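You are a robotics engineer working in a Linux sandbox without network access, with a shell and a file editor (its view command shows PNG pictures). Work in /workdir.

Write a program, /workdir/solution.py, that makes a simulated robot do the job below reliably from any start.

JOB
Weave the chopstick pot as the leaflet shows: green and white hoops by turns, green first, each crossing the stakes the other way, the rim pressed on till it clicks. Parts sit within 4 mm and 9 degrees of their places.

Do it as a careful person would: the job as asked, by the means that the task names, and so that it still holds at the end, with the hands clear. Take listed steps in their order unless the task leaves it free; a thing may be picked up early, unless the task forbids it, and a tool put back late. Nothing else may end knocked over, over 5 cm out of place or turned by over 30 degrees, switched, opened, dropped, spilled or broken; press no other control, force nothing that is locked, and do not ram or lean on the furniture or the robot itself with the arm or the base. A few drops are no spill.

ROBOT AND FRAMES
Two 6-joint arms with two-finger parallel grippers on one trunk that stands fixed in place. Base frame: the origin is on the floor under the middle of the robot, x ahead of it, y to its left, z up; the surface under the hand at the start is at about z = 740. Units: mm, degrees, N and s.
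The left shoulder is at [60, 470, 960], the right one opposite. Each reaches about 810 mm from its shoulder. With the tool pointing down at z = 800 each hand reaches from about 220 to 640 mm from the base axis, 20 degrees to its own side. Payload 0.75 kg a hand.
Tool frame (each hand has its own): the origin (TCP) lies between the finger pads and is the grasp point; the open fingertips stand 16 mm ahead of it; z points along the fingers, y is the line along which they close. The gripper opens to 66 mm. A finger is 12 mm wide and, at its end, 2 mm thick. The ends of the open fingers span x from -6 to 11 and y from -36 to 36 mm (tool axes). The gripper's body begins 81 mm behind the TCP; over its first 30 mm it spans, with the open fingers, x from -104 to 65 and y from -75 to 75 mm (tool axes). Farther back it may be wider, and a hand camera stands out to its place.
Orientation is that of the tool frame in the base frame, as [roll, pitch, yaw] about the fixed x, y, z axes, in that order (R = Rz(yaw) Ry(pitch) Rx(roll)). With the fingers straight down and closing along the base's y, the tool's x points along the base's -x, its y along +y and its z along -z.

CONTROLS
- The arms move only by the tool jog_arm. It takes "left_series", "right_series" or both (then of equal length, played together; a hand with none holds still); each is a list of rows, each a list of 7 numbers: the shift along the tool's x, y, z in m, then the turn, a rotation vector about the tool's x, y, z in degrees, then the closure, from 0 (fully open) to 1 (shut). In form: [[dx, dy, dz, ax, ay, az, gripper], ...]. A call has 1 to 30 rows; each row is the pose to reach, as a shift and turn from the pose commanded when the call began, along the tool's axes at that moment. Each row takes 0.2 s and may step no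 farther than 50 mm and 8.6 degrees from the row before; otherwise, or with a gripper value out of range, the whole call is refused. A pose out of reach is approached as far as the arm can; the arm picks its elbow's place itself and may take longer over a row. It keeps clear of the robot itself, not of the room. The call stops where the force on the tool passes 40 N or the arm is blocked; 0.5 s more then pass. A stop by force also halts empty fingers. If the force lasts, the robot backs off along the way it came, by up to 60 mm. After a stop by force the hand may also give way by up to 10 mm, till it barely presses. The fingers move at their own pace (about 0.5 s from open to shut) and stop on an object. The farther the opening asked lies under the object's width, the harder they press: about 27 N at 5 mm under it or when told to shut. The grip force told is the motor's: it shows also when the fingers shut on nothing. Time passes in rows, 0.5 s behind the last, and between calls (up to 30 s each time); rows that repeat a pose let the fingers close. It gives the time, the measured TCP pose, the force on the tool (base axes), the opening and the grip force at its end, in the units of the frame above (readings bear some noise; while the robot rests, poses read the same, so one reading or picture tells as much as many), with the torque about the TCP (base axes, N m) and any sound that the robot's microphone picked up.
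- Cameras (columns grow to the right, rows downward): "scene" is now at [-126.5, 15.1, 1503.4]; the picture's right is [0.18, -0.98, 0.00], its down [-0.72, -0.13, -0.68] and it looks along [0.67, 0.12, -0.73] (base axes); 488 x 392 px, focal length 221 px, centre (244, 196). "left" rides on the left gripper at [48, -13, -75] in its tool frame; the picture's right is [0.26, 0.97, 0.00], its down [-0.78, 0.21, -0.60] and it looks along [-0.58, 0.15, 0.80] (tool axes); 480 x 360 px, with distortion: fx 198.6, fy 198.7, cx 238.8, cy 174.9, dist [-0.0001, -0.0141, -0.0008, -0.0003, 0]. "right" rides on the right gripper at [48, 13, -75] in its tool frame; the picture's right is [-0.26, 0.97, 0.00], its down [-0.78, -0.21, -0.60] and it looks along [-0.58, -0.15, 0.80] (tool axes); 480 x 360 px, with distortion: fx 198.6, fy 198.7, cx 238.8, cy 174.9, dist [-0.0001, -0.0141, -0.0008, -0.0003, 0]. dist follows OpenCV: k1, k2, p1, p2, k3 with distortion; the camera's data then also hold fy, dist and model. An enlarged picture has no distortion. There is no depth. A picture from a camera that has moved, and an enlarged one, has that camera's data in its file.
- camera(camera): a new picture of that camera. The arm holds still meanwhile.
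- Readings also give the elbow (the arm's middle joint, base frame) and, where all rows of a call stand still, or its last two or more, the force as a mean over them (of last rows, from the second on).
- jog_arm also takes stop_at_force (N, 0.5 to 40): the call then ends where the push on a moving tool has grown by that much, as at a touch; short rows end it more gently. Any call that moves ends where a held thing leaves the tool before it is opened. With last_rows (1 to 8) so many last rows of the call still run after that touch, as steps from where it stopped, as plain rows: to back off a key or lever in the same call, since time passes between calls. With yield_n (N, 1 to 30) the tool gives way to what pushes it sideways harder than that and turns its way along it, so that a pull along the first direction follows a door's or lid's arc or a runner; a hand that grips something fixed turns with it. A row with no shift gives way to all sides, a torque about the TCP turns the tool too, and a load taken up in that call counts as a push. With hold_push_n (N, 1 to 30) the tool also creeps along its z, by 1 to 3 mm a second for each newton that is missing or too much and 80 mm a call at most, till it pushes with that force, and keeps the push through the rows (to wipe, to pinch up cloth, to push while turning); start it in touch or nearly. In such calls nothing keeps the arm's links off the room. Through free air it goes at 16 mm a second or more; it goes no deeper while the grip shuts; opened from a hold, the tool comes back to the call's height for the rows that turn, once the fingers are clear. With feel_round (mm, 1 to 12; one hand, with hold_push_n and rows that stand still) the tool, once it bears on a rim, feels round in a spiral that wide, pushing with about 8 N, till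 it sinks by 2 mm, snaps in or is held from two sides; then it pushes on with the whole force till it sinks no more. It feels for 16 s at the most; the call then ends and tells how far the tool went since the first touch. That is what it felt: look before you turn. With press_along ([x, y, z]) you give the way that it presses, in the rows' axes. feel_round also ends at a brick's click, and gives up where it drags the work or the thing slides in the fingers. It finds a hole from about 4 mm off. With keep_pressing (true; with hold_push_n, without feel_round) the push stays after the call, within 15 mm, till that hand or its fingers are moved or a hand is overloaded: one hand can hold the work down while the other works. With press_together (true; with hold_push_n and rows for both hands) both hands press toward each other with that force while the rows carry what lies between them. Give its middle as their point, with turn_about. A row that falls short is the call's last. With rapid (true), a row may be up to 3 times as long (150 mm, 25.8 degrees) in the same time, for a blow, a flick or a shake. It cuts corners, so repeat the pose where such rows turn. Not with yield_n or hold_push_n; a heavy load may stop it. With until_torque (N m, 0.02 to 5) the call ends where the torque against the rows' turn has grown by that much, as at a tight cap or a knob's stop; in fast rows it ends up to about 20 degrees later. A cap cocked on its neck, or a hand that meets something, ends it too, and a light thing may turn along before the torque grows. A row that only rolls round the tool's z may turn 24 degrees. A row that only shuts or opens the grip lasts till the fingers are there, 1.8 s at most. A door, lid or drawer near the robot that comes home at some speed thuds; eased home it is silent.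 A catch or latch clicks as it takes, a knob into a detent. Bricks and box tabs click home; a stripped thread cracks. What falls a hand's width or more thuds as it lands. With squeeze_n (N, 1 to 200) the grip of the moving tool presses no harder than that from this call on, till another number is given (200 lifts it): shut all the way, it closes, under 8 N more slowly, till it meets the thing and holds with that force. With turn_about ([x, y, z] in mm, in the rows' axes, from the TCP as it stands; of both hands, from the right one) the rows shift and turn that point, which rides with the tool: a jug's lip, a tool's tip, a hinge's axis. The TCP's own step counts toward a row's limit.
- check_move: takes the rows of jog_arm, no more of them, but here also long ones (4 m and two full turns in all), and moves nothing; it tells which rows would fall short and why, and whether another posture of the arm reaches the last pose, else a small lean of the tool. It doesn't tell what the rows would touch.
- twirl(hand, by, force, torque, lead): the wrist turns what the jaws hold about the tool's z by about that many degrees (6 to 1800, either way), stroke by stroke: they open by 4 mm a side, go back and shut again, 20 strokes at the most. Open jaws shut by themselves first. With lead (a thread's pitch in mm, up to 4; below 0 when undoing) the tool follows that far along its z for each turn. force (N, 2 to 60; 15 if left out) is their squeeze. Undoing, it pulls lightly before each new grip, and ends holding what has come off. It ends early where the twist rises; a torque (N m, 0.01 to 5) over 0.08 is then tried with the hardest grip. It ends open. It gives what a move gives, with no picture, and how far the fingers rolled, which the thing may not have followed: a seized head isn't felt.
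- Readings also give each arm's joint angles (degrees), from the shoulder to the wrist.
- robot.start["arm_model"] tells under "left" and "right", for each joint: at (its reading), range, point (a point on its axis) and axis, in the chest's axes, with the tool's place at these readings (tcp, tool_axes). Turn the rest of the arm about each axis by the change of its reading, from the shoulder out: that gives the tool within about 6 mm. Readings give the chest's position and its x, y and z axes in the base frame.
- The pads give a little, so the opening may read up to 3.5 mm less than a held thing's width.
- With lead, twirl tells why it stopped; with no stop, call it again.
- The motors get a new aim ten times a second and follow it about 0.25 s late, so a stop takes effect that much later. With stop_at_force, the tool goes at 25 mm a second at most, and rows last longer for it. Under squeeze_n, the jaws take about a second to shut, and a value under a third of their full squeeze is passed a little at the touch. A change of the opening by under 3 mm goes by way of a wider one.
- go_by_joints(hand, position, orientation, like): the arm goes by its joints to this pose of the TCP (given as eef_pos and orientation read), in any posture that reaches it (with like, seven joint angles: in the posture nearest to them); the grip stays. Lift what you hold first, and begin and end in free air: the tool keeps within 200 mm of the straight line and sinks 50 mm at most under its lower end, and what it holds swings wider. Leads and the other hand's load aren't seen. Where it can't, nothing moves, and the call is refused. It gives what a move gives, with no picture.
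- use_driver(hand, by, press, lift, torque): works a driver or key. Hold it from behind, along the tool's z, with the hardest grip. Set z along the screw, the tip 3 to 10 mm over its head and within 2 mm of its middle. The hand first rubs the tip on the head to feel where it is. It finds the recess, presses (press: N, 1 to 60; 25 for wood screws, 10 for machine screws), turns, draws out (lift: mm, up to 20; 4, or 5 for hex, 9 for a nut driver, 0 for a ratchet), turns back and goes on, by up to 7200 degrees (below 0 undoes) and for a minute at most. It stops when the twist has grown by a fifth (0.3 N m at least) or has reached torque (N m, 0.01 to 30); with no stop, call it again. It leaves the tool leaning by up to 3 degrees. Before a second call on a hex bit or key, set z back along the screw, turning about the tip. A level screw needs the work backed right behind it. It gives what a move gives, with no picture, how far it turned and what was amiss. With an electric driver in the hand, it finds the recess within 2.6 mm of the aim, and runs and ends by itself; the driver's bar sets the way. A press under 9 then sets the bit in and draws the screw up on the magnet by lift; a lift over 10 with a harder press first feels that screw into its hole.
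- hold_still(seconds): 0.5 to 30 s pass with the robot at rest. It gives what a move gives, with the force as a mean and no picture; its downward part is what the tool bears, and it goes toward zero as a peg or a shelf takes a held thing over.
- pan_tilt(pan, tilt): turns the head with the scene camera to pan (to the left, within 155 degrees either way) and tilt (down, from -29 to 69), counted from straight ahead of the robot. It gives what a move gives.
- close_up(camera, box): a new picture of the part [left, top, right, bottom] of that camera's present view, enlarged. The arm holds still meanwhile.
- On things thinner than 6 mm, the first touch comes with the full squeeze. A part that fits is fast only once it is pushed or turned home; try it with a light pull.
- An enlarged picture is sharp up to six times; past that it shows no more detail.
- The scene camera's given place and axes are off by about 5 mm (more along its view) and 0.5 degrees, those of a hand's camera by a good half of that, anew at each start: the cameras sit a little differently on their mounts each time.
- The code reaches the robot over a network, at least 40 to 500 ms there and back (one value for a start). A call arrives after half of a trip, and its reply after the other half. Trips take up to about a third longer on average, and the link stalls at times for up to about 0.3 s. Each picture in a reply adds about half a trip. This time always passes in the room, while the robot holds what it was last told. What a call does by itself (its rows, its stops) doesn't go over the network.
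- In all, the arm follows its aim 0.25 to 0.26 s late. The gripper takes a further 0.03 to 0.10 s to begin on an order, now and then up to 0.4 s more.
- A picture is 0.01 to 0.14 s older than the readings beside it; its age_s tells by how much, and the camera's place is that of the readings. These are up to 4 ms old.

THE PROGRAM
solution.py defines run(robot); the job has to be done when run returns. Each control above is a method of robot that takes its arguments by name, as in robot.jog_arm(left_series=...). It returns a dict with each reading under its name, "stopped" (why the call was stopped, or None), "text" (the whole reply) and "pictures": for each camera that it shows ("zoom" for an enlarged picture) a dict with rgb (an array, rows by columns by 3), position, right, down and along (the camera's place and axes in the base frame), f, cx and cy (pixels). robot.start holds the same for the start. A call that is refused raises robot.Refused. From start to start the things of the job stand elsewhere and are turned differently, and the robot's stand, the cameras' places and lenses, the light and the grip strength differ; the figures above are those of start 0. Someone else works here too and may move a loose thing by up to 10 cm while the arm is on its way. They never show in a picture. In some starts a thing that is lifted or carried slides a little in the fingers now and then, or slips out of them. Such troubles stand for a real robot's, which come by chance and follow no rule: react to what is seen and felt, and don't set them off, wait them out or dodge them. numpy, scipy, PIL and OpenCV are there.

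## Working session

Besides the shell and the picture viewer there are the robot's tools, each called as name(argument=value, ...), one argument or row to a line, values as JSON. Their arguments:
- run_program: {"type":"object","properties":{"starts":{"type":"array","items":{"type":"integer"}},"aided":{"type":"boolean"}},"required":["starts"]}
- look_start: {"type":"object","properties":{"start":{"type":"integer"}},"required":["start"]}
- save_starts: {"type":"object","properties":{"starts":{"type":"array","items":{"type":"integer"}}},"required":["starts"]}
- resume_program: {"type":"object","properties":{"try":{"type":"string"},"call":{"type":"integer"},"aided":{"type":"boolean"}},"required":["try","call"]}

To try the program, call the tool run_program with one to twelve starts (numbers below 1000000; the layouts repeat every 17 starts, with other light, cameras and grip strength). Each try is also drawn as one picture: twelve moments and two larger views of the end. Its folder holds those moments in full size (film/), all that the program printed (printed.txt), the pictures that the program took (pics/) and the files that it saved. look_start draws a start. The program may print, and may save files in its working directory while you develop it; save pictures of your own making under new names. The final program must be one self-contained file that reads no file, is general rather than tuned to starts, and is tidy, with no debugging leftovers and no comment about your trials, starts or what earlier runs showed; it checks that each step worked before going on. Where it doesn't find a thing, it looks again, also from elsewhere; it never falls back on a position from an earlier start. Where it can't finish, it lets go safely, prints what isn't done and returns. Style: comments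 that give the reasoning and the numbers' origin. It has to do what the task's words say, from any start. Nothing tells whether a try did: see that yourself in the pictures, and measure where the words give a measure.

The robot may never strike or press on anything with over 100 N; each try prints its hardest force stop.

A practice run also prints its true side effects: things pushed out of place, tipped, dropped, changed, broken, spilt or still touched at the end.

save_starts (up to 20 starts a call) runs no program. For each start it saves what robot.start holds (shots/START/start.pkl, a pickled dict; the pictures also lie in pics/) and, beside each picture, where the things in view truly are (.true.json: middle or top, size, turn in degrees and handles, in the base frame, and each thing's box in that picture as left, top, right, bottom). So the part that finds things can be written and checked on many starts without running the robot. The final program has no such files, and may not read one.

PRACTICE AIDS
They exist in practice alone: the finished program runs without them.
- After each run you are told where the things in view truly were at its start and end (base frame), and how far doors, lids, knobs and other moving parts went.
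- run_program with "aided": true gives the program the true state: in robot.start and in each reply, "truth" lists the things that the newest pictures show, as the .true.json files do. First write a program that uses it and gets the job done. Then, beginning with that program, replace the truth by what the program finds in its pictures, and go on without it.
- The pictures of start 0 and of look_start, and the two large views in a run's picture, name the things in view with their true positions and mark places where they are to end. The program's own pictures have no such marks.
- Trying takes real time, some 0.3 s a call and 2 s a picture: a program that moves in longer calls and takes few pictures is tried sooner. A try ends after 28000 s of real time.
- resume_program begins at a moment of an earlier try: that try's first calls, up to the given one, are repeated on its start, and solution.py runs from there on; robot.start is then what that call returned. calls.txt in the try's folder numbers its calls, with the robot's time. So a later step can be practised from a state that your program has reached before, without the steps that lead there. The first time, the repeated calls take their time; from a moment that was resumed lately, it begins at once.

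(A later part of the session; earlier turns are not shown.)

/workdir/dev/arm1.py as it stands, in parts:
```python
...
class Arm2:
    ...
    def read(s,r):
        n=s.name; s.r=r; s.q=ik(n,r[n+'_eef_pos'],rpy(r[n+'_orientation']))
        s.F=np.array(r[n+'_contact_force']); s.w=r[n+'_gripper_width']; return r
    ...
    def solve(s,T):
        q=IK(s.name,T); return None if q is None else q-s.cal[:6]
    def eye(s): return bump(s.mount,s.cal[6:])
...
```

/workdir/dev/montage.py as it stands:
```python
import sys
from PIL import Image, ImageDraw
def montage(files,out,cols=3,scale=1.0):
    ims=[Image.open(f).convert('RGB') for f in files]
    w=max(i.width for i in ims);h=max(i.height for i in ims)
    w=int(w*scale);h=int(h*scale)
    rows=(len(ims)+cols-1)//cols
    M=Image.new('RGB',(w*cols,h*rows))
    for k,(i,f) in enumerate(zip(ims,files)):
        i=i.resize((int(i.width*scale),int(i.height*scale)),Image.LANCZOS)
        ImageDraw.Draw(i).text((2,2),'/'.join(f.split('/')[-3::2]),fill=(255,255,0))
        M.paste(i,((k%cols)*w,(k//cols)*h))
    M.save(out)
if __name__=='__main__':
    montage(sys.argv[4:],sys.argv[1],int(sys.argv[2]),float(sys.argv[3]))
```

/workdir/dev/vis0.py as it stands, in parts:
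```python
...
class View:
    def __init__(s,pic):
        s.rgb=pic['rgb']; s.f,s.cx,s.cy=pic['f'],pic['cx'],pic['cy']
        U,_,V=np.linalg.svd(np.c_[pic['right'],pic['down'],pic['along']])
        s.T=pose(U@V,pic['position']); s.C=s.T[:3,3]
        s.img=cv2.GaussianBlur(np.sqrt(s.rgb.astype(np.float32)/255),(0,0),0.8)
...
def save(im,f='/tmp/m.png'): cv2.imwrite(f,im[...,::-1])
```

```bash
cd /workdir && python3 dev/montage.py /tmp/m.png 5 0.8 $(for i in $(seq 0 16); do echo shots/$i/pics/000_left.png; done)
```

```text
(no output)
```

View /tmp/m.png

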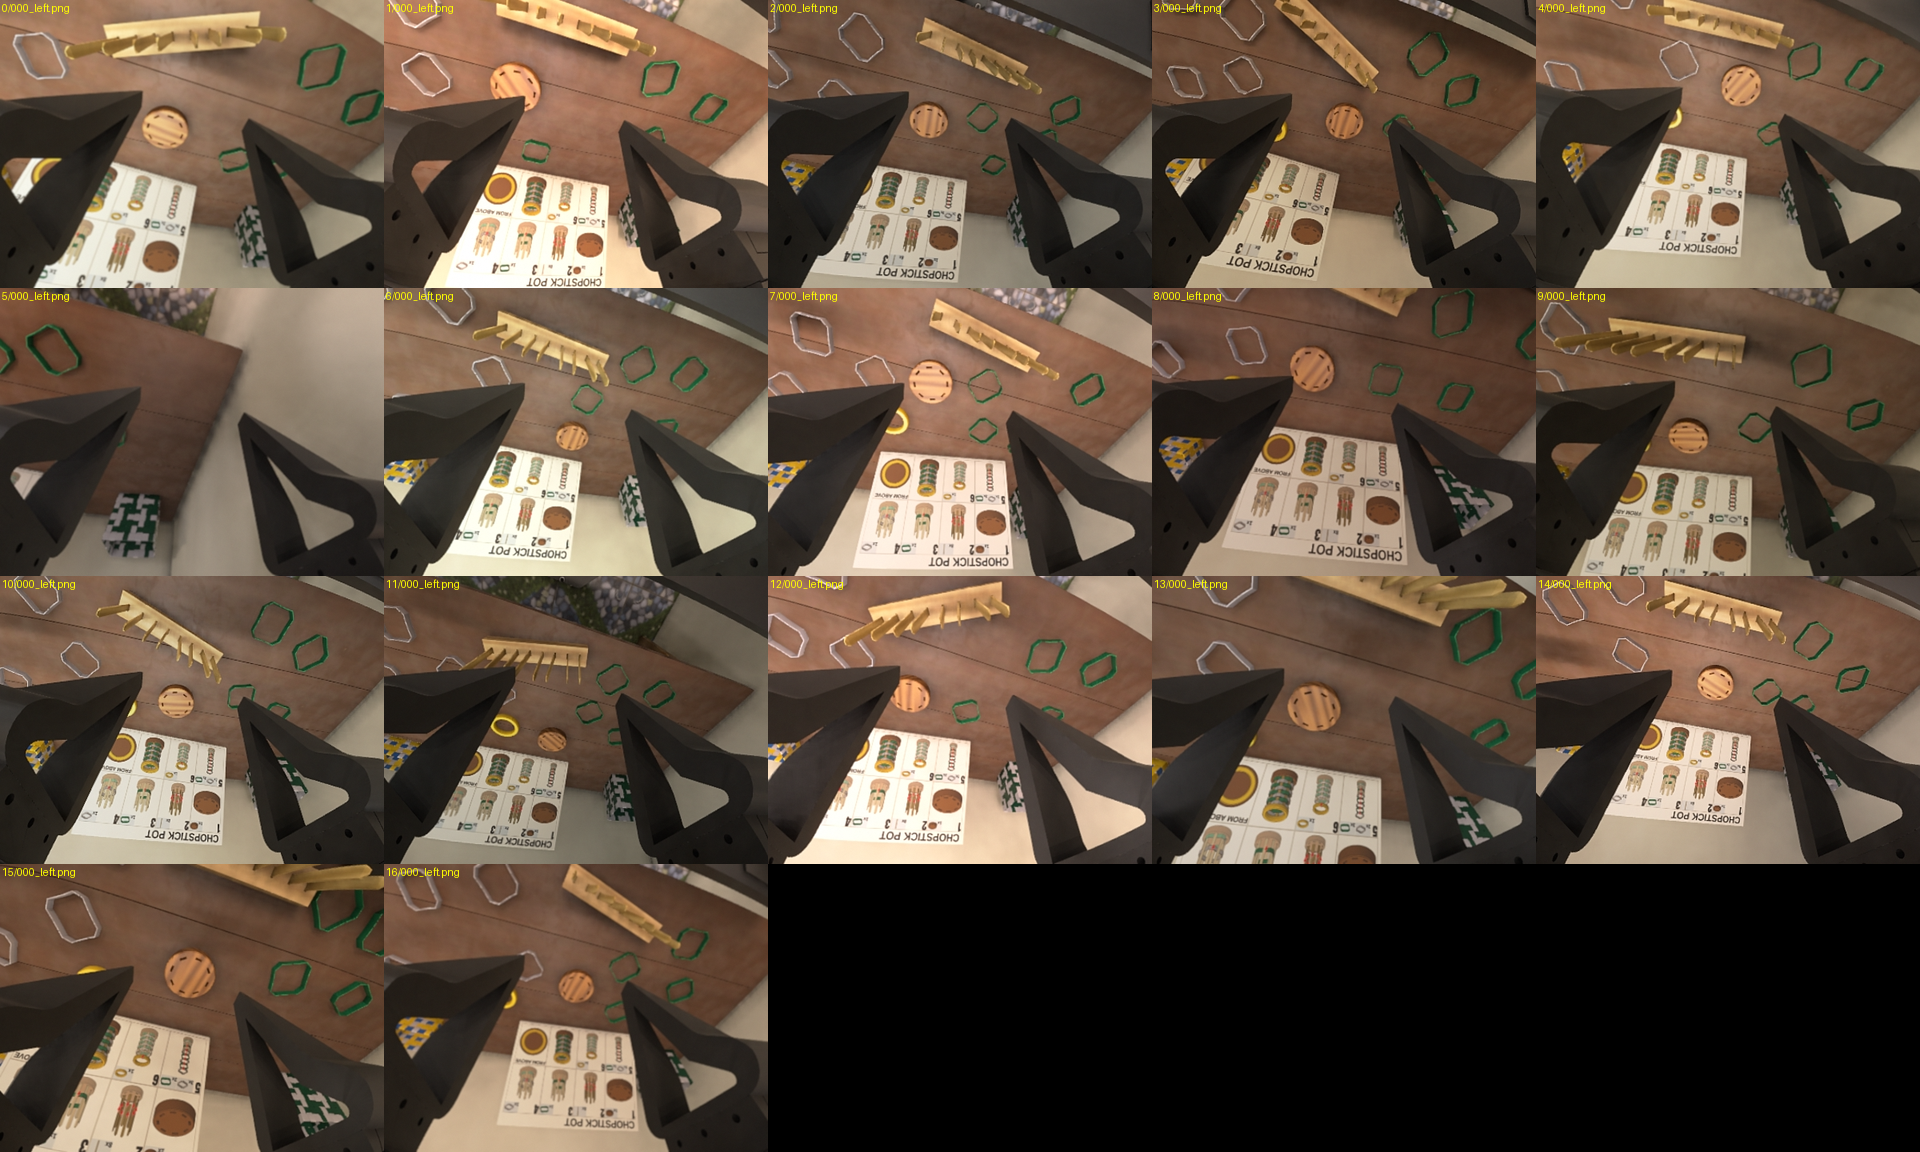

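```bash
cd /workdir && python3 - <<'E'
from PIL import Image
a=Image.open('runs/006_start3/pics/154_zoom.png').crop((0,80,480,300)).resize((1920,880),Image.LANCZOS)
b=Image.open('runs/006_start3/pics/155_zoom.png').crop((0,80,480,280)).resize((1920,800),Image.LANCZOS)
M=Image.new('RGB',(1920,1680)); M.paste(a,(0,0)); M.paste(b,(0,880)); M.save('/tmp/m.png')
E
```

```text
(no output)
```

View /tmp/m.png

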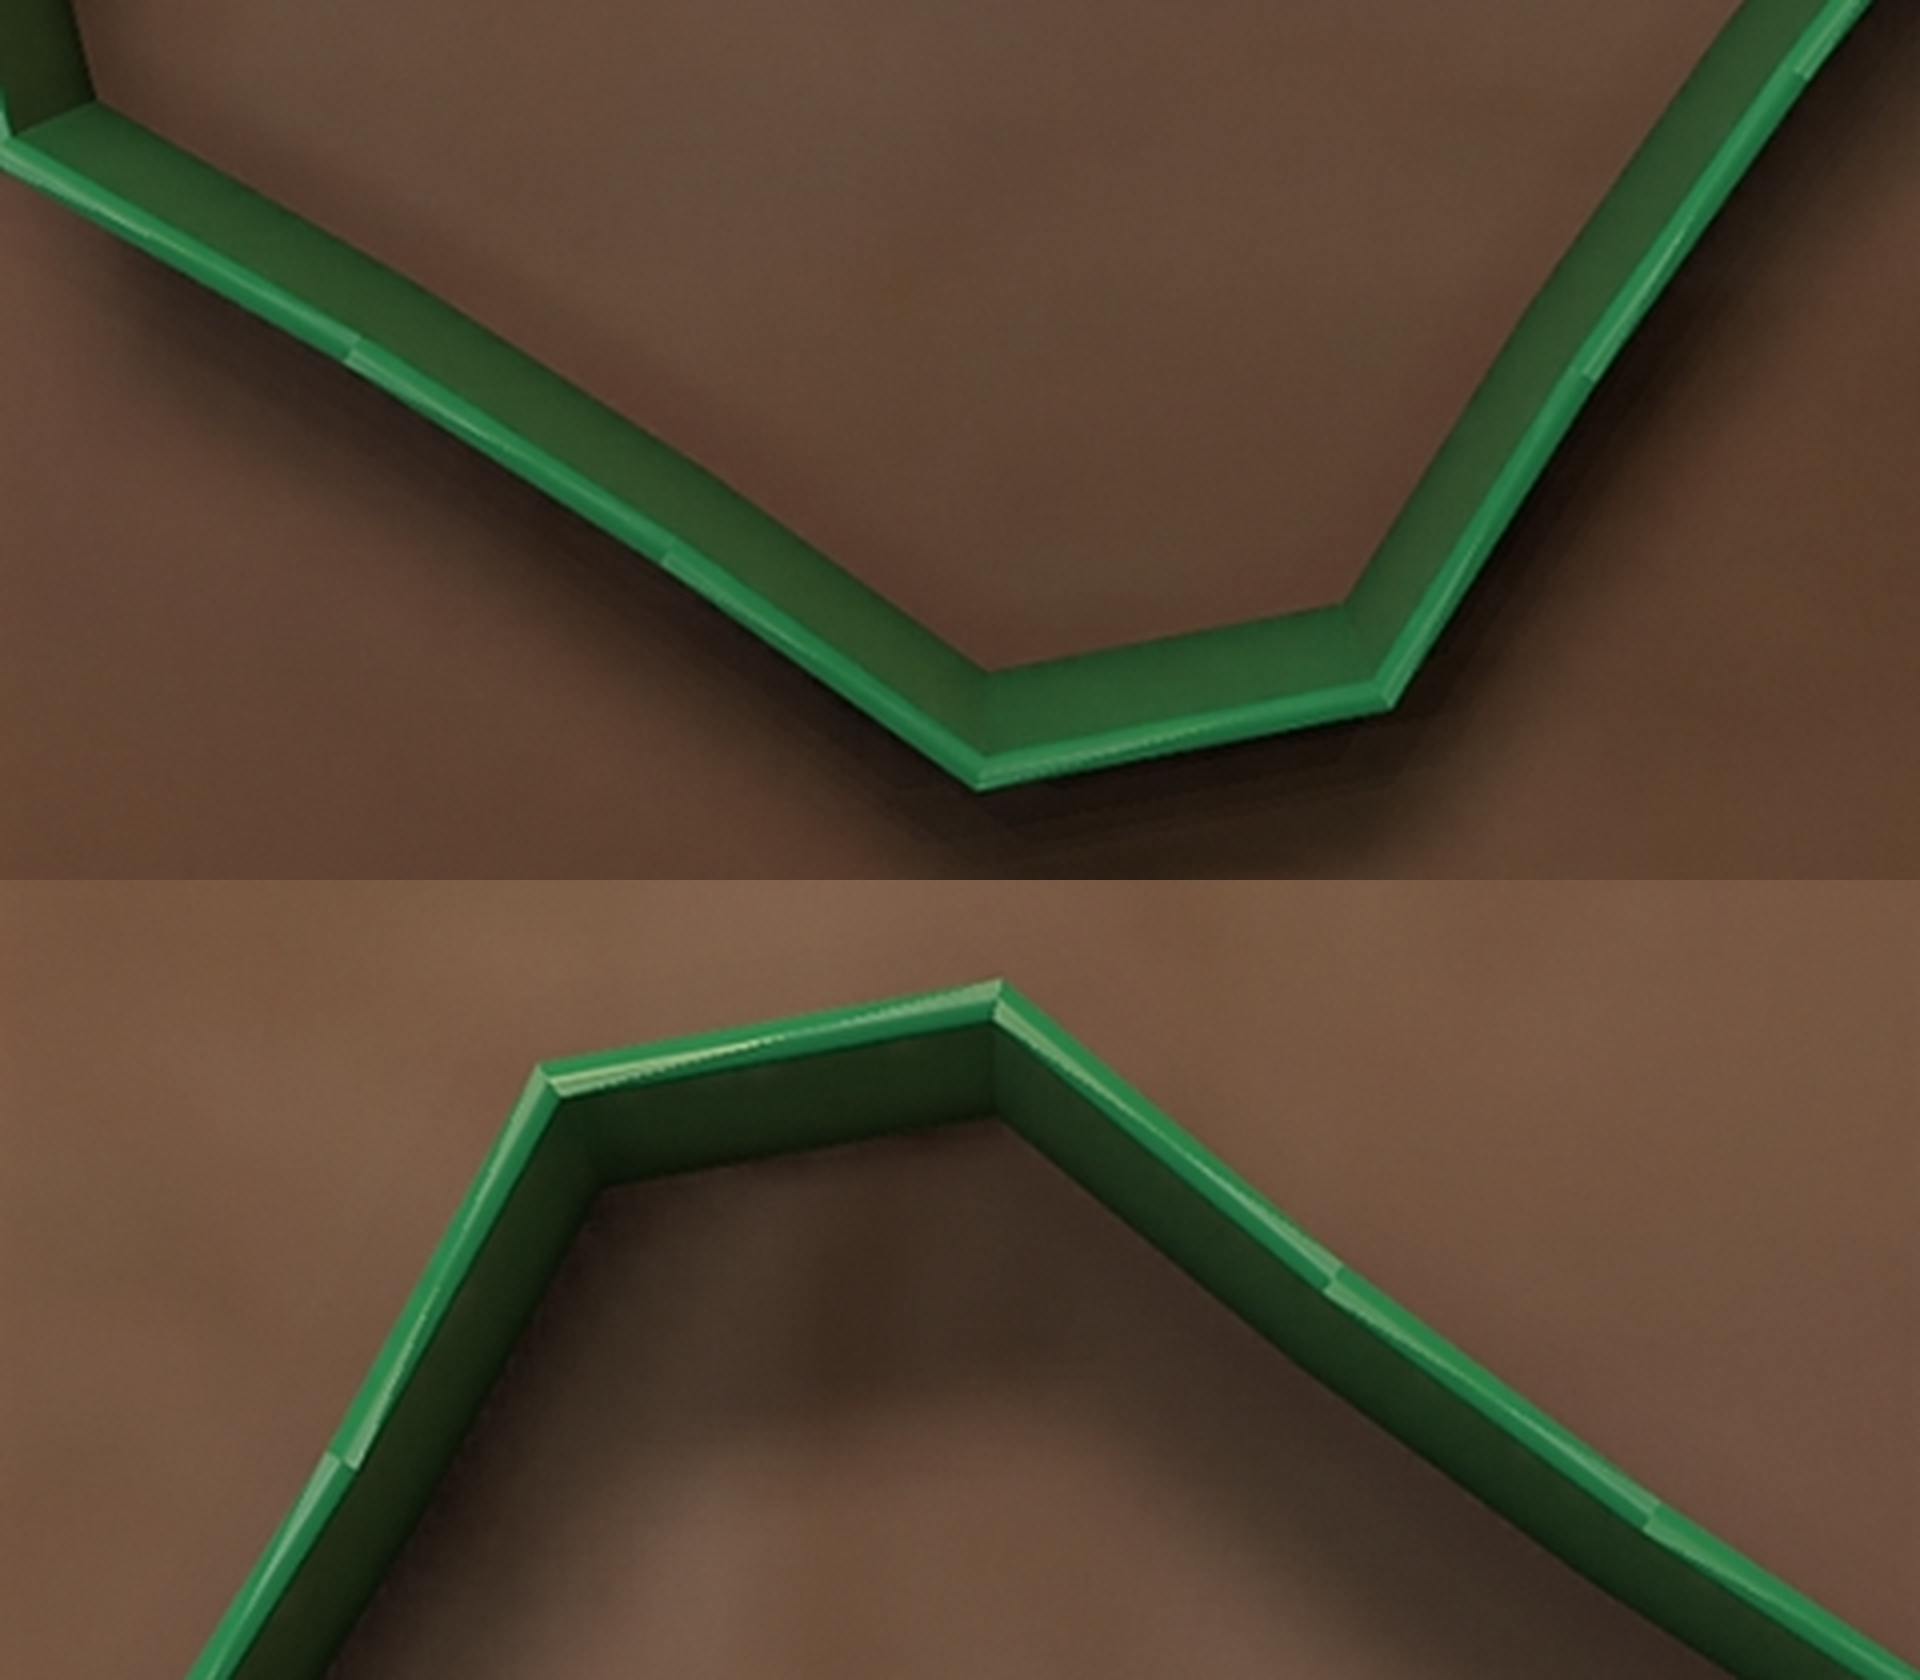

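```bash
mkdir -p /workdir/src && cd /workdir && cat > src/a_geom.py <<'E'
import cv2
import numpy as np
from scipy.spatial.transform import Rotation


class Trouble(Exception):
    """A step failed and cannot be mended."""


# ---------------------------------------------------------------- geometry
# Units are mm and degrees. A pose is a 4 x 4 matrix.

def rot(v):
    return cv2.Rodrigues(np.radians(np.array(v, float)))[0]


def rotvec(R):
    return Rotation.from_matrix(R).as_rotvec(degrees=True)


def pose(p=(0, 0, 0), R=np.eye(3)):
    T = np.eye(4)
    T[:3, :3], T[:3, 3] = R, p
    return T


def spin(angle):
    return pose(R=rot([0, 0, angle]))


def inv(T):
    return pose(-T[:3, :3].T @ T[:3, 3], T[:3, :3].T)


def app(T, points):
    return np.asarray(points, float) @ T[:3, :3].T + T[:3, 3]


def bump(T, x):
    """T shifted by x[:3] and turned by x[3:] along its own axes."""
    return T @ pose(x[:3], rot(x[3:6]))


def six(T):
    return np.r_[T[:3, 3], rotvec(T[:3, :3])]


def raised(T, dz):
    return pose([0, 0, dz]) @ T


def norm(v):
    return np.linalg.norm(v, axis=-1)


def unit(v):
    return v / (norm(v)[..., None] + 1e-9)


def heading(v):
    return np.degrees(np.arctan2(v[1], v[0]))


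def way(angle):
    return rot([0, 0, angle])[:, 0]


def wrap(angle, period=360):
    return (angle + period / 2) % period - period / 2


def level(xy, z, yaw=0):
    return pose([xy[0], xy[1], z]) @ spin(yaw)


def down(yaw, lean=0):
    """Fingers down with the tool's x toward yaw, then leant toward its x."""
    return rot([0, 0, yaw]) @ np.diag([1., -1, -1]) @ rot([0, lean, 0])


E
cat > src/b_view.py <<'E'
# ---------------------------------------------------------------- shapes

class Shape:
    """A solid lofted through rings of corners, each anticlockwise from above.

    The rings run up its outside; a hollow solid goes on down its inside.
    """

    def __init__(self, rings, hollow=False, spacing=3.):
        self.corners = np.vstack(rings)
        index = np.arange(len(self.corners)).reshape(len(rings), -1)
        pairs = list(zip(index, np.roll(index, -1, 0)))
        faces = [[a[i - 1], a[i], b[i], b[i - 1]]
                 for a, b in (pairs if hollow else pairs[:-1]) for i in range(len(a))]
        self.faces = np.array(faces if hollow else faces + [index[0][::-1], index[-1]])
        quads = self.corners[self.faces]
        self.middles = quads.mean(1)
        self.normals = np.cross(quads[:, 2] - quads[:, 0], quads[:, 3] - quads[:, 1])
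        owner = {(f[i - 1], f[i]): k for k, f in enumerate(self.faces) for i in range(4)}
        marks, sides = [], []
        for (i, j), k in owner.items():
            a, b = self.corners[i], self.corners[j]
            marks.append(line(a, b, max(1, round(norm(b - a) / spacing))))
            sides += [(k, owner[j, i])] * len(marks[-1])
        self.marks, self.sides = np.vstack(marks), np.array(sides)

    def outline(self, T, view):
        """Marks along the silhouette, running so that the solid is on their left."""
        facing = ((app(inv(T), view.place) - self.middles) * self.normals).sum(1) > 0
        return self.marks[facing[self.sides[:, 0]] & ~facing[self.sides[:, 1]]]


def line(a, b, count):
    """Marks (place and direction) spread along an edge."""
    a, b = np.array(a, float), np.array(b, float)
    t = (np.arange(count)[:, None] + .5) / count
    return np.c_[a + (b - a) * t, np.tile(unit(b - a), (count, 1))]


def moved(T, marks):
    return np.c_[app(T, marks[:, :3]), marks[:, 3:] @ T[:3, :3].T]


def circle(radius, z, count=48):
    return np.array([radius * way(a) + [0, 0, z] for a in np.arange(count) * 360 / count])


def box(x, y, z):
    return np.array([[x, -y, z], [x, y, z], [-x, y, z], [-x, -y, z]], float)


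def hoop_ring(offset, z, outer=41., inner=35., long=8., short=8.):
    """A hoop's 16 corners: flats outside and inside the stakes by turns, joined by slants."""
    flats = [(outer, long, 0), (inner, short, 45)]
    mid = np.array([rot([0, 0, 90 * k + turn]) @ [r, side * half, z]
                    for k in range(4) for r, half, turn in flats for side in (-1, 1)])
    out = np.cross(unit(mid - np.roll(mid, 1, 0)), [0, 0, 1])
    mitre = out + np.roll(out, -1, 0)
    return mid + offset * mitre / (mitre * out).sum(1)[:, None]


# ---------------------------------------------------------------- pictures

class View:
    """A picture without distortion, and the pose of its camera."""

    def __init__(self, picture):
        self.rgb = picture['rgb']
        self.f, self.centre = picture['f'], np.array([picture['cx'], picture['cy']]) - .5
        u, _, v = np.linalg.svd(np.c_[picture['right'], picture['down'], picture['along']])
        self.pose = pose(picture['position'], u @ v)
        # In logarithms, light and colour cast only add a constant; 12 tames the dark grain.
        self.log = np.log(cv2.GaussianBlur(self.rgb.astype(np.float32), (0, 0), .8) + 12)
        self.hidden = np.zeros(self.rgb.shape[:2], np.uint8)

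    @property
    def place(self):
        return self.pose[:3, 3]

    def pixel(self, points):
        c = (np.asarray(points, float) - self.place) @ self.pose[:3, :3]
        return self.centre + self.f * c[..., :2] / np.maximum(c[..., 2:], 1)

    def at(self, image, uv):
        grid = np.clip(uv, -9, 9999).astype(np.float32).reshape(len(uv), -1, 2)
        values = cv2.remap(image, grid, None, cv2.INTER_LINEAR, borderMode=cv2.BORDER_REPLICATE)
        return values.reshape(uv.shape[:-1] + image.shape[2:])

    def shows(self, uv):
        inside = (uv > 2).all(-1) & (uv < np.array(self.hidden.shape[::-1]) - 3).all(-1)
        return inside & (self.at(self.hidden, uv) == 0)

    def across(self, marks):
        """The marks' pixels and the directions to their left."""
        uv = self.pixel(marks[:, :3])
        along = unit(self.pixel(marks[:, :3] + .1 * marks[:, 3:]) - uv)
        return uv, np.c_[along[:, 1], -along[:, 0]]

    def edges(self, marks, reach, tone):
        """For each mark the best edge within reach pixels: its pixel, normal and weight.

        With a tone, only edges count at which that tone rises toward the solid.
        """
        uv, normal = self.across(marks)
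        steps = np.arange(-reach - 1, reach + 1.01, .5)
        probes = uv[:, None] + normal[:, None] * steps[:, None]
        profile = sum(self.at(self.log, probes + normal[:, None, ::-1] * [side, -side])
                      for side in (-1.5, 0, 1.5)) / 3
        change = profile[:, 2:] - profile[:, :-2]
        slope = norm(change) if tone is None else change @ tone
        before, here, after = slope[:, :-2], slope[:, 1:-1], slope[:, 2:]
        steps = steps[2:-2]
        # A slope of .02 a pixel is the grain's, one of .1 is a clear edge.
        clear = np.minimum(here / .1, 1) * ((here >= after) & (here > before) & (here > .02))
        best = np.arange(len(uv)), (clear * np.exp(-1.4 * (steps / reach) ** 2)).argmax(1)
        bend = np.minimum(before[best] - 2 * here[best] + after[best], -1e-6)
        offset = steps[best[1]] + np.clip(.25 * (before[best] - after[best]) / bend, -.5, .5)
        return uv + normal * offset[:, None], normal, clear[best] * self.shows(uv)


def fit(views, marks_of, place, spread, reaches, tone=None):
    """Lays a model onto the edges in pictures, the search narrowing through reaches (pixels).

    place(x) is the model's pose for the unknowns x, which should lie within spread of zero;
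    marks_of(pose, view) gives its marks. Returns x and the share of marks that found an edge.
    """
    x = np.zeros(len(spread))
    prior = np.diag(1 / np.array(spread, float) ** 2)
    for reach in reaches:
        T = place(x)
        marks = [marks_of(T, view) for view in views]
        found = [view.edges(moved(T, m), reach, tone) for view, m in zip(views, marks)]
        seen = np.concatenate([view.shows(view.pixel(app(T, m[:, :3]))) for view, m in zip(views, marks)])
        clear = np.concatenate([weight for _, _, weight in found])

        def gaps(T):
            return np.concatenate([((view.pixel(app(T, m[:, :3])) - uv) * normal).sum(1)
                                   for view, m, (uv, normal, _) in zip(views, marks, found)])

        gap = gaps(T)
        slopes = np.stack([(gaps(place(x + d)) - gap) / .01 for d in .01 * np.eye(len(x))], 1)
        step = np.zeros(len(x))
        for _ in range(4):
            weight = clear / (1 + ((gap + slopes @ step) / (.25 * reach)) ** 2)
            step = -np.linalg.solve(slopes.T @ (slopes * weight[:, None]) + prior,
                                    slopes.T @ (weight * gap) + prior @ x)
        x = x + step
    hits = (clear > 0) & (abs(gap + slopes @ step) < 1.2)
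    return x, hits.sum() / max(seen.sum(), len(seen) / 4, 1)


E
cat > dev/dbg.py <<'E'
import time, json, pickle
np.set_printoptions(precision=2, suppress=True, linewidth=200)
def draw(v,marks,k=2,col=(0,255,255),im=None):
    if im is None: im=cv2.resize(v.rgb,None,fx=k,fy=k,interpolation=cv2.INTER_CUBIC)
    if len(marks)==0: return im
    uv=v.pixel(marks[:,:3])
    for u,ok in zip(uv,v.shows(uv)):
        if np.isfinite(u).all() and abs(u).max()<5000: cv2.circle(im,tuple(int(a) for a in ((u+.5)*k-.5)*16),14,col if ok else (255,0,255),-1,cv2.LINE_AA,4)
    return im
def save(im,f='/tmp/m.png'): cv2.imwrite(f,np.ascontiguousarray(im[...,::-1]))
def tile(ims,cols):
    ims=list(ims); h=max(i.shape[0] for i in ims); w=max(i.shape[1] for i in ims)
    ims=[np.pad(i,((0,h-i.shape[0]),(0,w-i.shape[1]),(0,0))) for i in ims]; ims+=[ims[0]*0]*(-len(ims)%cols)
    return np.vstack([np.hstack(ims[i:i+cols]) for i in range(0,len(ims),cols)])
E
cat > /tmp/a.py <<'E'
for f in ('src/a_geom.py','src/b_view.py','dev/dbg.py'): exec(open(f).read())
log=pickle.load(open('runs/006_start3/log.pkl','rb'))
V=[View(l['pic']) for l in log if l['tag']=='hoop']
def hoop(o,i,a,b,t,h):
    return Shape([hoop_ring(s*t/2,z,o,i,a,b) for s,z in ((1,-h),(1,0),(-1,0),(-1,-h))],True)
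H=hoop(41,35,8,8,2,15); G=np.array([-1,1,0.])
best=None
for yaw in range(0,90,15):
    T0=level([450,367],755,yaw)
    x,s=fit(V[:1],H.outline,lambda x:bump(T0,x),[20,20,5,2,2,20],(40,30,20,10,6,4,3,2),G); print(yaw,x,s)
    if best is None or s>best[0]: best=(s,bump(T0,x))
T=best[1]
from scipy.optimize import least_squares
par=np.r_[np.zeros(6),41,35,8,8,2,15]
for reach in (8,6,4,3,2,2):
    H=hoop(*par[6:]); Tt=bump(T,par[:6]); sel=[]
    for v in V:
        facing=((app(inv(Tt),v.place)-H.middles)*H.normals).sum(1)>0
        m=facing[H.sides[:,0]]&~facing[H.sides[:,1]]&(abs(H.marks[:,5])<.5)
        crease=facing[H.sides[:,0]]&facing[H.sides[:,1]]&(abs(H.marks[:,5])<.5)&(H.sides[:,0]<H.sides[:,1])
        for mm,tone in ((m,G),(crease,None)):
            sel.append((v,H.marks[mm],v.edges(moved(Tt,H.marks[mm]),reach,tone)))
    C0=H.corners
    # express marks as blends of two corners
    def blend(marks):
        out=[]
        for m in marks:
            d=C0-m[:3]; on=np.where(norm(np.cross(d,m[3:]))<1e-6)[0]; t=d[on]@m[3:]
            i=on[np.where(t<0,t,-1e9).argmax()]; j=on[np.where(t>0,t,1e9).argmin()]
            out.append((i,j,norm(d[i])/norm(C0[i]-C0[j])))
        return np.array(out)
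    B=[blend(m) for v,m,e in sel]
    def res(p):
        C=np.vstack([hoop_ring(s*p[10]/2,z,*p[6:10]) for s,z in ((1,-p[11]),(1,0),(-1,0),(-1,-p[11]))]); r=[]
        for (v,m,(uv,n,w)),b in zip(sel,B):
            P=C[b[:,0].astype(int)]*(1-b[:,2:])+C[b[:,1].astype(int)]*b[:,2:]
            r.append(((v.pixel(app(bump(T,p[:6]),P))-uv)*n).sum(1)*np.sqrt(w))
        return np.r_[np.concatenate(r),(p[6]+p[10]/2-42)*100]
    o=least_squares(res,par,loss='cauchy',f_scale=reach/4); par=o.x; print(par,np.median(abs(o.fun[o.fun!=0])))
T=bump(T,par[:6]); H=hoop(*par[6:]); print(six(T))
save(tile([draw(v,moved(T,H.outline(T,v))) for v in V],2))
E
python3 /tmp/a.py
```

```text
0 [ 1.9   0.9  -4.51  1.36 -0.98 11.05] 0.47560975609756095
15 [ 2.08  0.38 -4.5   1.2  -1.13 -3.94] 0.49390243902439024
30 [  2.1   -0.17  -4.49   1.03  -1.28 -18.95] 0.4878048780487805
45 [  2.01  -0.72  -4.53   0.92  -1.33 -33.87] 0.4878048780487805
60 [  1.4    1.22 -10.11  -1.95  -0.45  20.37] 0.10365853658536585
75 [ 1.36 -1.59 -4.51 -0.87 -1.48 25.97] 0.5
[-0.02  0.07  0.16 -0.06 -0.06 -0.08 41.31 34.41  8.43  7.48  1.38 14.3 ] 0.24470177435587553
[-0.06  0.11  0.2  -0.17 -0.19 -0.1  41.31 34.35  8.45  7.44  1.39 14.2 ] 0.2368356947945049
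[-0.06  0.12  0.2  -0.18 -0.21 -0.08 41.3  34.35  8.44  7.49  1.39 14.18] 0.23334638488157075
[-0.06  0.12  0.18 -0.19 -0.2  -0.09 41.31 34.35  8.45  7.48  1.39 14.17] 0.22727570017674237
[-0.07  0.13  0.14 -0.19 -0.22 -0.09 41.31 34.36  8.45  7.48  1.38 14.17] 0.2171118491760269
[-0.07  0.12  0.13 -0.17 -0.21 -0.09 41.31 34.36  8.45  7.46  1.38 14.17] 0.22431276650489518
[451.77 367.81 750.62   0.3   -2.23 100.87]
```

View /tmp/m.png

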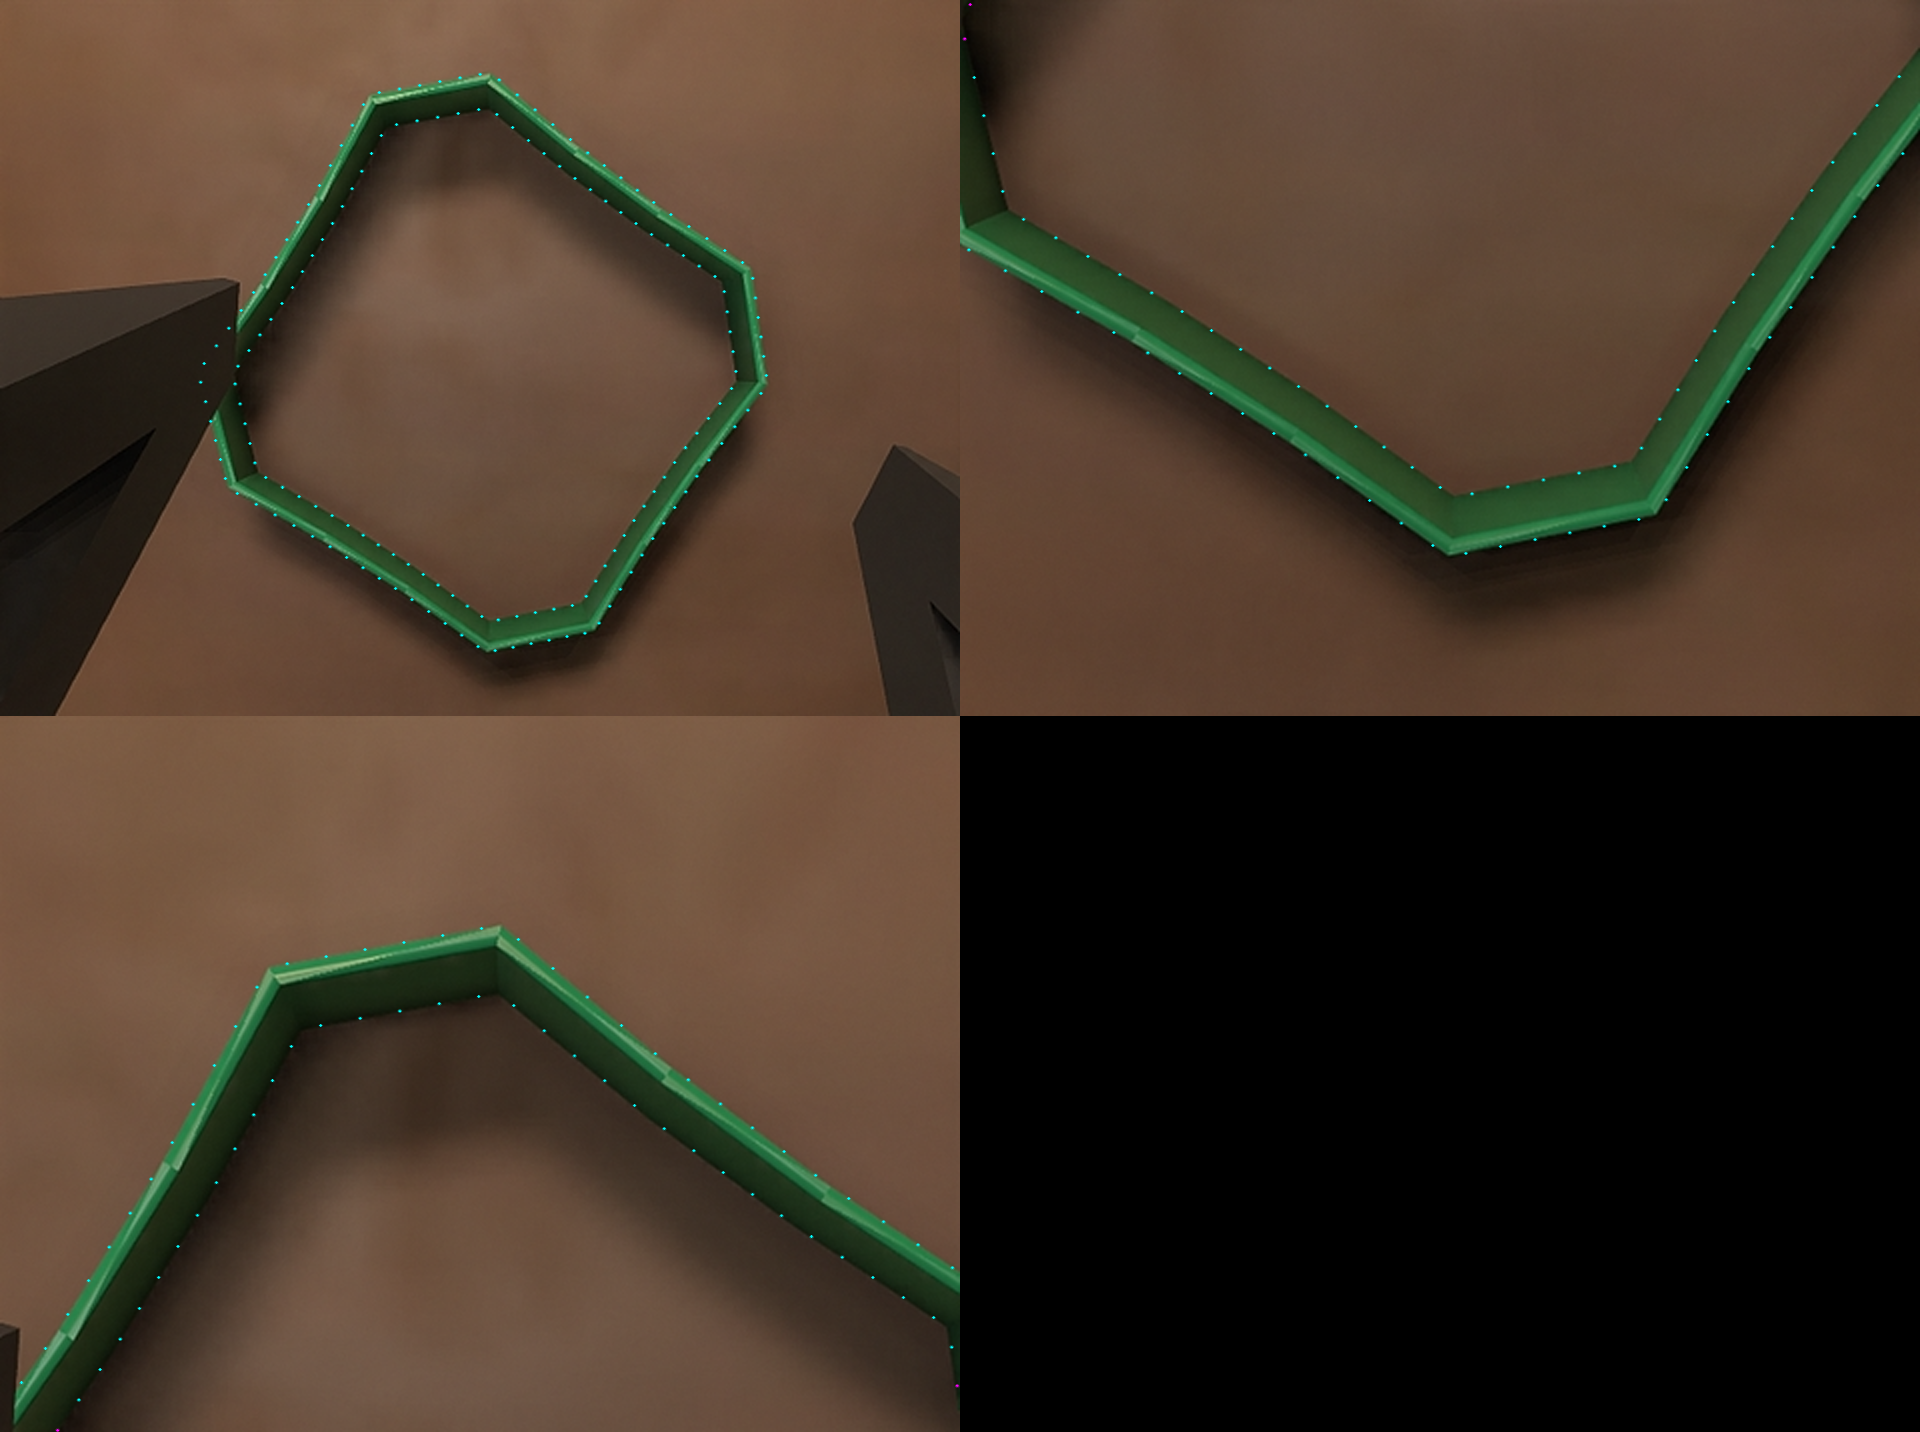

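```bash
cd /workdir && python3 dev/montage.py /tmp/m.png 3 1.33 runs/007_start3/pics/0{73,77,80}_left.png runs/007_start3/pics/0{74,78,81}_zoom.png runs/007_start3/pics/1{02,10,17}_zoom.png; cat runs/007_start3/pics/0{73_left,74_zoom,78_zoom}.json; grep -n " w \|^w" runs/007_start3/printed.txt; python3 -c "
import pickle
s=pickle.load(open('shots/3/start.pkl','rb')); print({k:v for k,v in s['pictures']['left'].items() if k!='rgb'}); print(s['arm_model']['left']); print(s.keys())"
```

```text
{"position": [415.5, 220.2, 900.1], "right": [0.3388, 0.9407, 0.0198], "down": [0.7388, -0.279, 0.6136], "along": [0.5827, -0.1932, -0.7894], "f": 198.6, "cx": 238.8, "cy": 174.9, "fy": 198.7, "dist": [-0.0001, -0.0141, -0.0008, -0.0003, 0], "model": "radial", "age_s": 0.039}{"position": [415.5, 220.2, 900.1], "right": [0.3388, 0.9407, 0.0197], "down": [0.7387, -0.2789, 0.6137], "along": [0.5828, -0.1933, -0.7893], "f": 493.4, "cx": 236.9, "cy": 226.1, "age_s": 0.051}{"position": [415.5, 220.0, 900.2], "right": [0.3392, 0.9405, 0.0198], "down": [0.7381, -0.2791, 0.6143], "along": [0.5832, -0.1937, -0.7888], "f": 1187.6, "cx": 233.1, "cy": 291.8, "age_s": 0.039}22:w 65.9
23:w 30.1
24:w 0.0
{'position': array([ 268.1,  146.3, 1137.5]), 'right': array([-0.2539,  0.9672,  0.0091]), 'down': array([0.7807, 0.1993, 0.5924]), 'along': array([ 0.5711,  0.1575, -0.8056]), 'f': 198.6, 'cx': 238.8, 'cy': 174.9, 'fy': 198.7, 'dist': array([-0.0001, -0.0141, -0.0008, -0.0003,  0.    ]), 'model': 'radial', 'age_s': 0.022}
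{'at': [50.41, 8.72, 0.0, 78.3, 0.0, 93.64, 50.28], 'range': [[-175.0, 175.0], [-104.0, 70.0], [0.0, 0.0], [2.0, 178.0], [-175.0, 175.0], [-105.0, 126.0], [-175.0, 175.0]], 'point': [[60.0, 470.0, -48.1], [60.0, 470.0, 0.0], [60.0, 470.0, 0.0], [126.5, 389.6, 287.5], [253.8, 235.7, 297.9], [317.5, 158.7, 303.1], [316.7, 159.7, 198.4]], 'axis': [[0.0, 0.0, -1.0], [0.7706, 0.6374, 0.0], [0.0, 0.0, 0.0], [0.7706, 0.6374, 0.0], [-0.6365, 0.7695, -0.052], [0.7706, 0.6374, 0.0001], [0.0073, -0.0089, 0.9999]], 'slides': [False, False, False, False, False, False, False], 'tcp': [316.1, 160.5, 103.4], 'tool_axes': [[-1.0, 0.0013, 0.0065], [0.0013, 1.0, 0.0089], [-0.0065, 0.0089, -0.9999]]}
dict_keys(['stopped', 'text', 'time_s', 'left_eef_pos', 'left_orientation', 'left_contact_force', 'left_moment', 'left_gripper_width', 'left_gripper_force', 'left_joint angles', 'left_elbow', 'right_eef_pos', 'right_orientation', 'right_contact_force', 'right_moment', 'right_gripper_width', 'right_gripper_force', 'right_joint angles', 'right_elbow', 'chest position', 'chest axes', 'head pan, tilt', 'pictures', 'arm_model'])
```

View /tmp/m.png

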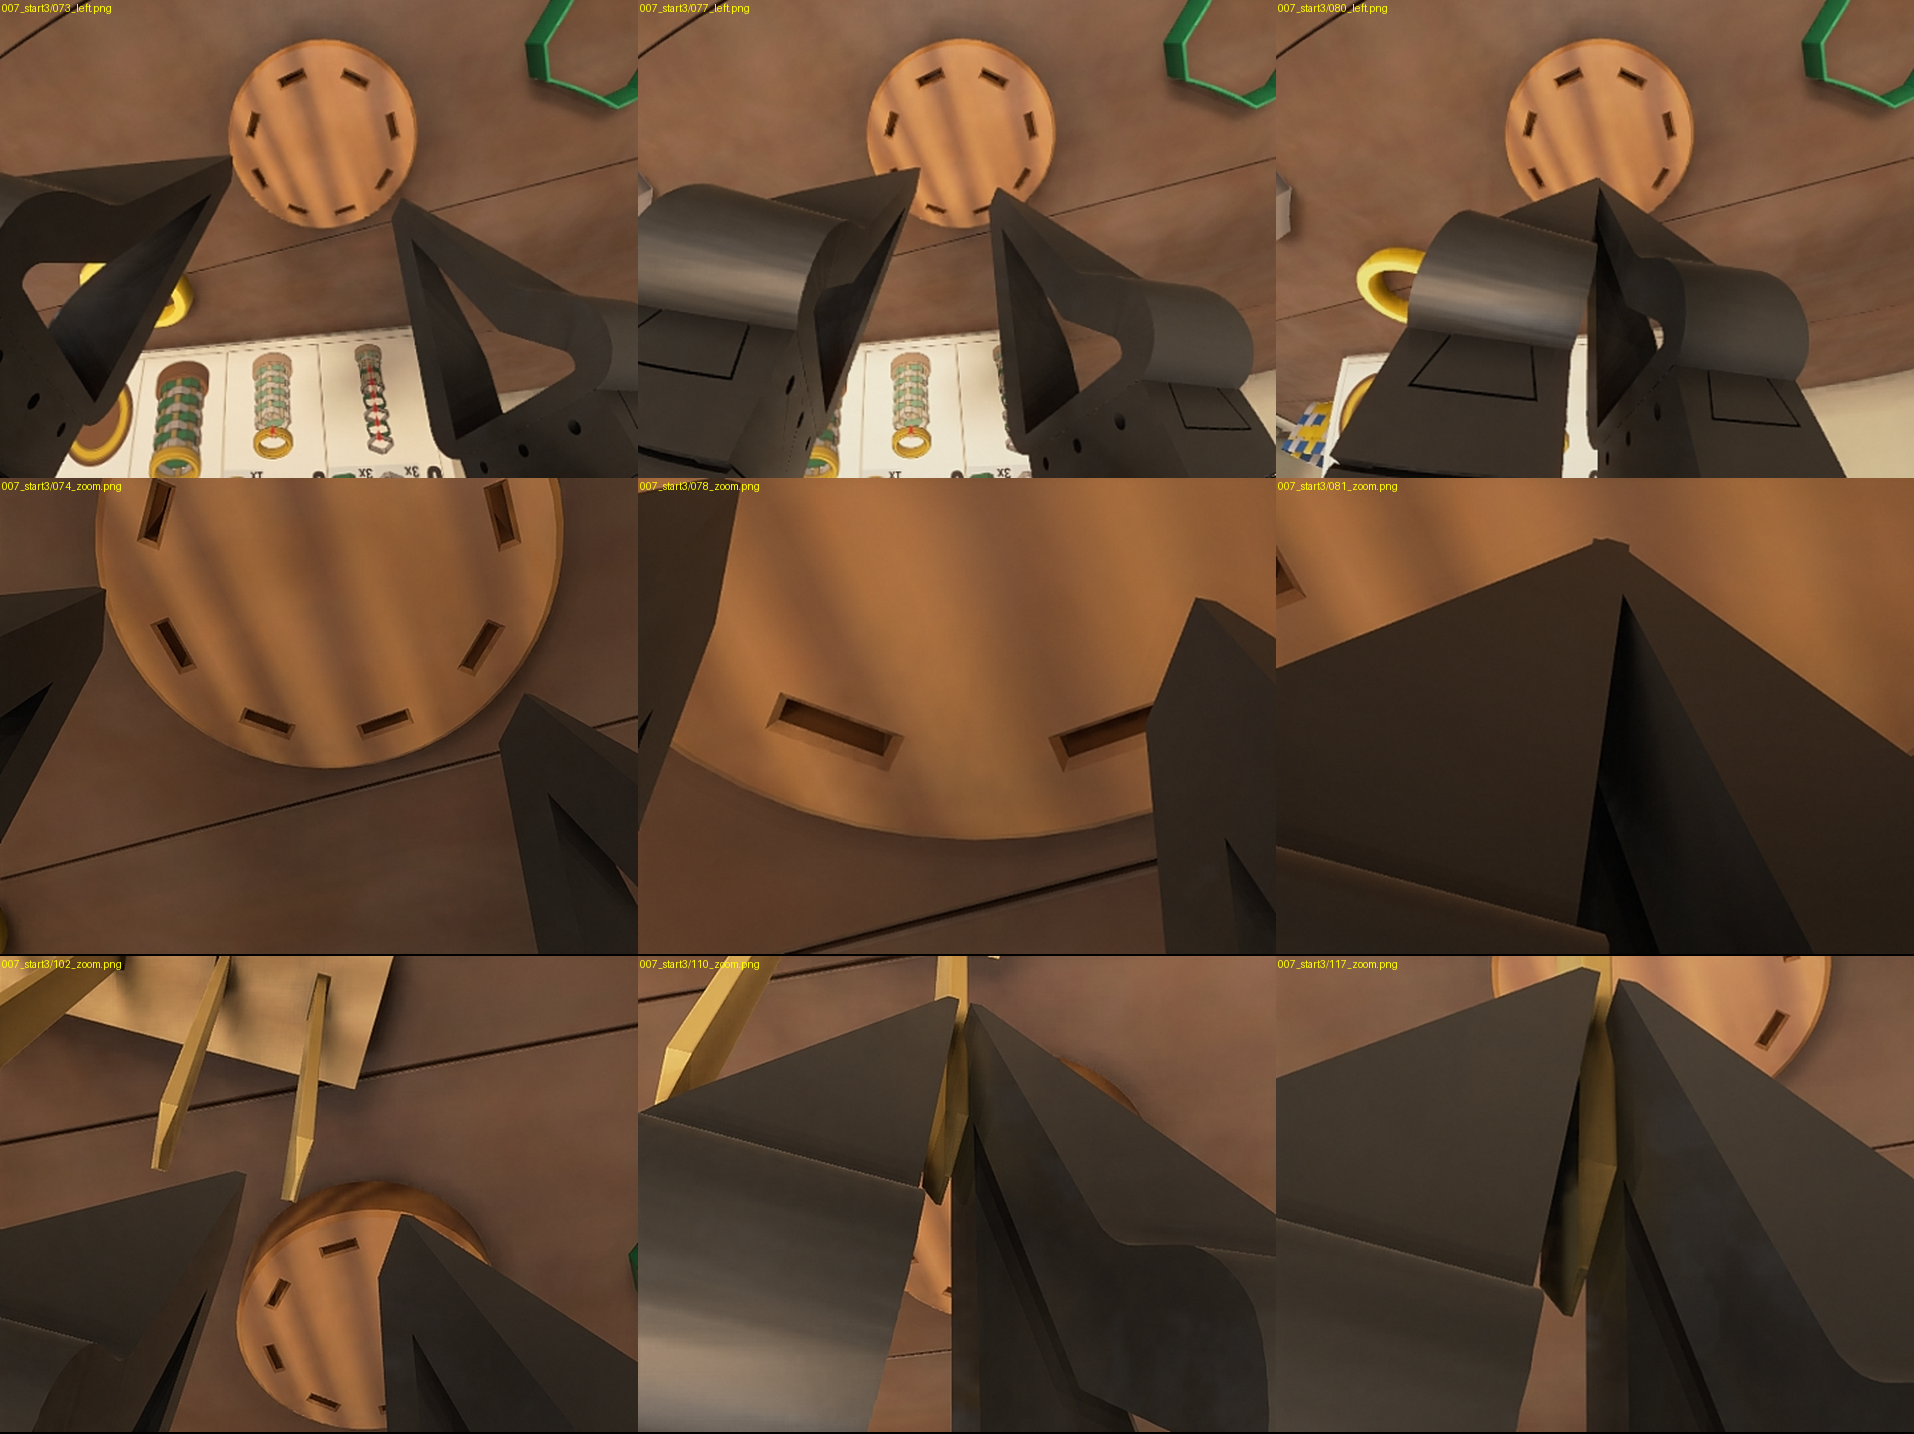

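```bash
cd /workdir && cat > /tmp/a.py <<'E'
for f in ('src/a_geom.py','src/b_view.py','dev/dbg.py'): exec(open(f).read())
from scipy.optimize import least_squares
s=pickle.load(open('shots/3/start.pkl','rb'))
T=pose(s['left_eef_pos'],Rotation.from_euler('xyz',s['left_orientation'],degrees=True).as_matrix())
v=View(s['pictures']['left']); v.pose=inv(T)@v.pose; print(v.pose)
def tri(side,pts):
    def res(p): return np.concatenate([v.pixel([p[0],side*(w/2+p[1]),p[2]])-(np.array(u)-[638*i,0])/1.33 for i,(w,u) in enumerate(zip((65.9,30.1,0),pts)) if u])
    o=least_squares(res,[0,0,0]); print(o.x,abs(o.fun).max())
tri(-1,[(232,156),(920,168),(1598,178)])
tri(1,[(402,198),(997,187),(1600,180)])
tri(1,[(392,218),(991,203),None])
tri(1,[(500,330),(1068,302),(1635,257)])
tri(1,[(553,292),(1130,285),(1700,262)])
tri(1,[(440,450),(1025,452),None])
tri(1,[(413,238),(1003,228),None])
tri(1,[(455,440),(1030,432),(1600,428)])
tri(1,[(575,362),(1121,352),(1663,335)])
tri(-1,[None,(858,222),(1596,245)])
tri(-1,[None,(700,183),(1468,211)])
tri(-1,[(96,402),(826,412),None])
E
python3 /tmp/a.py
```

```text
[[  0.26  -0.78  -0.58  48.59]
 [  0.97   0.21   0.15 -13.84]
 [  0.    -0.6    0.8  -73.79]
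 [  0.     0.     0.     1.  ]]
[ 8.02  1.28 17.07] 0.12178477176634317
[ 6.01 -0.01 21.  ] 0.7769331038903715
[-1.8  -0.65 19.6 ] 2.128460926708783
[ 14.34   2.83 -39.25] 18.628875396447228
[ 16.7   18.29 -33.37] 4.335684972653098
[-44.02  17.84 -48.39] 2.527382465908431
[ 2.    0.32 -0.59] 0.23541096824274632
[-18.67   5.98 -52.4 ] 2.7626503246188463
[ 17.87   4.9  -52.13] 2.1772244944305044
[ 23.99   6.85 -42.38] 0.8786755784208538
[ 27.01  24.79 -44.87] 0.25897099380287614
[-20.4    8.91 -51.49] 0.34525303764365844
```

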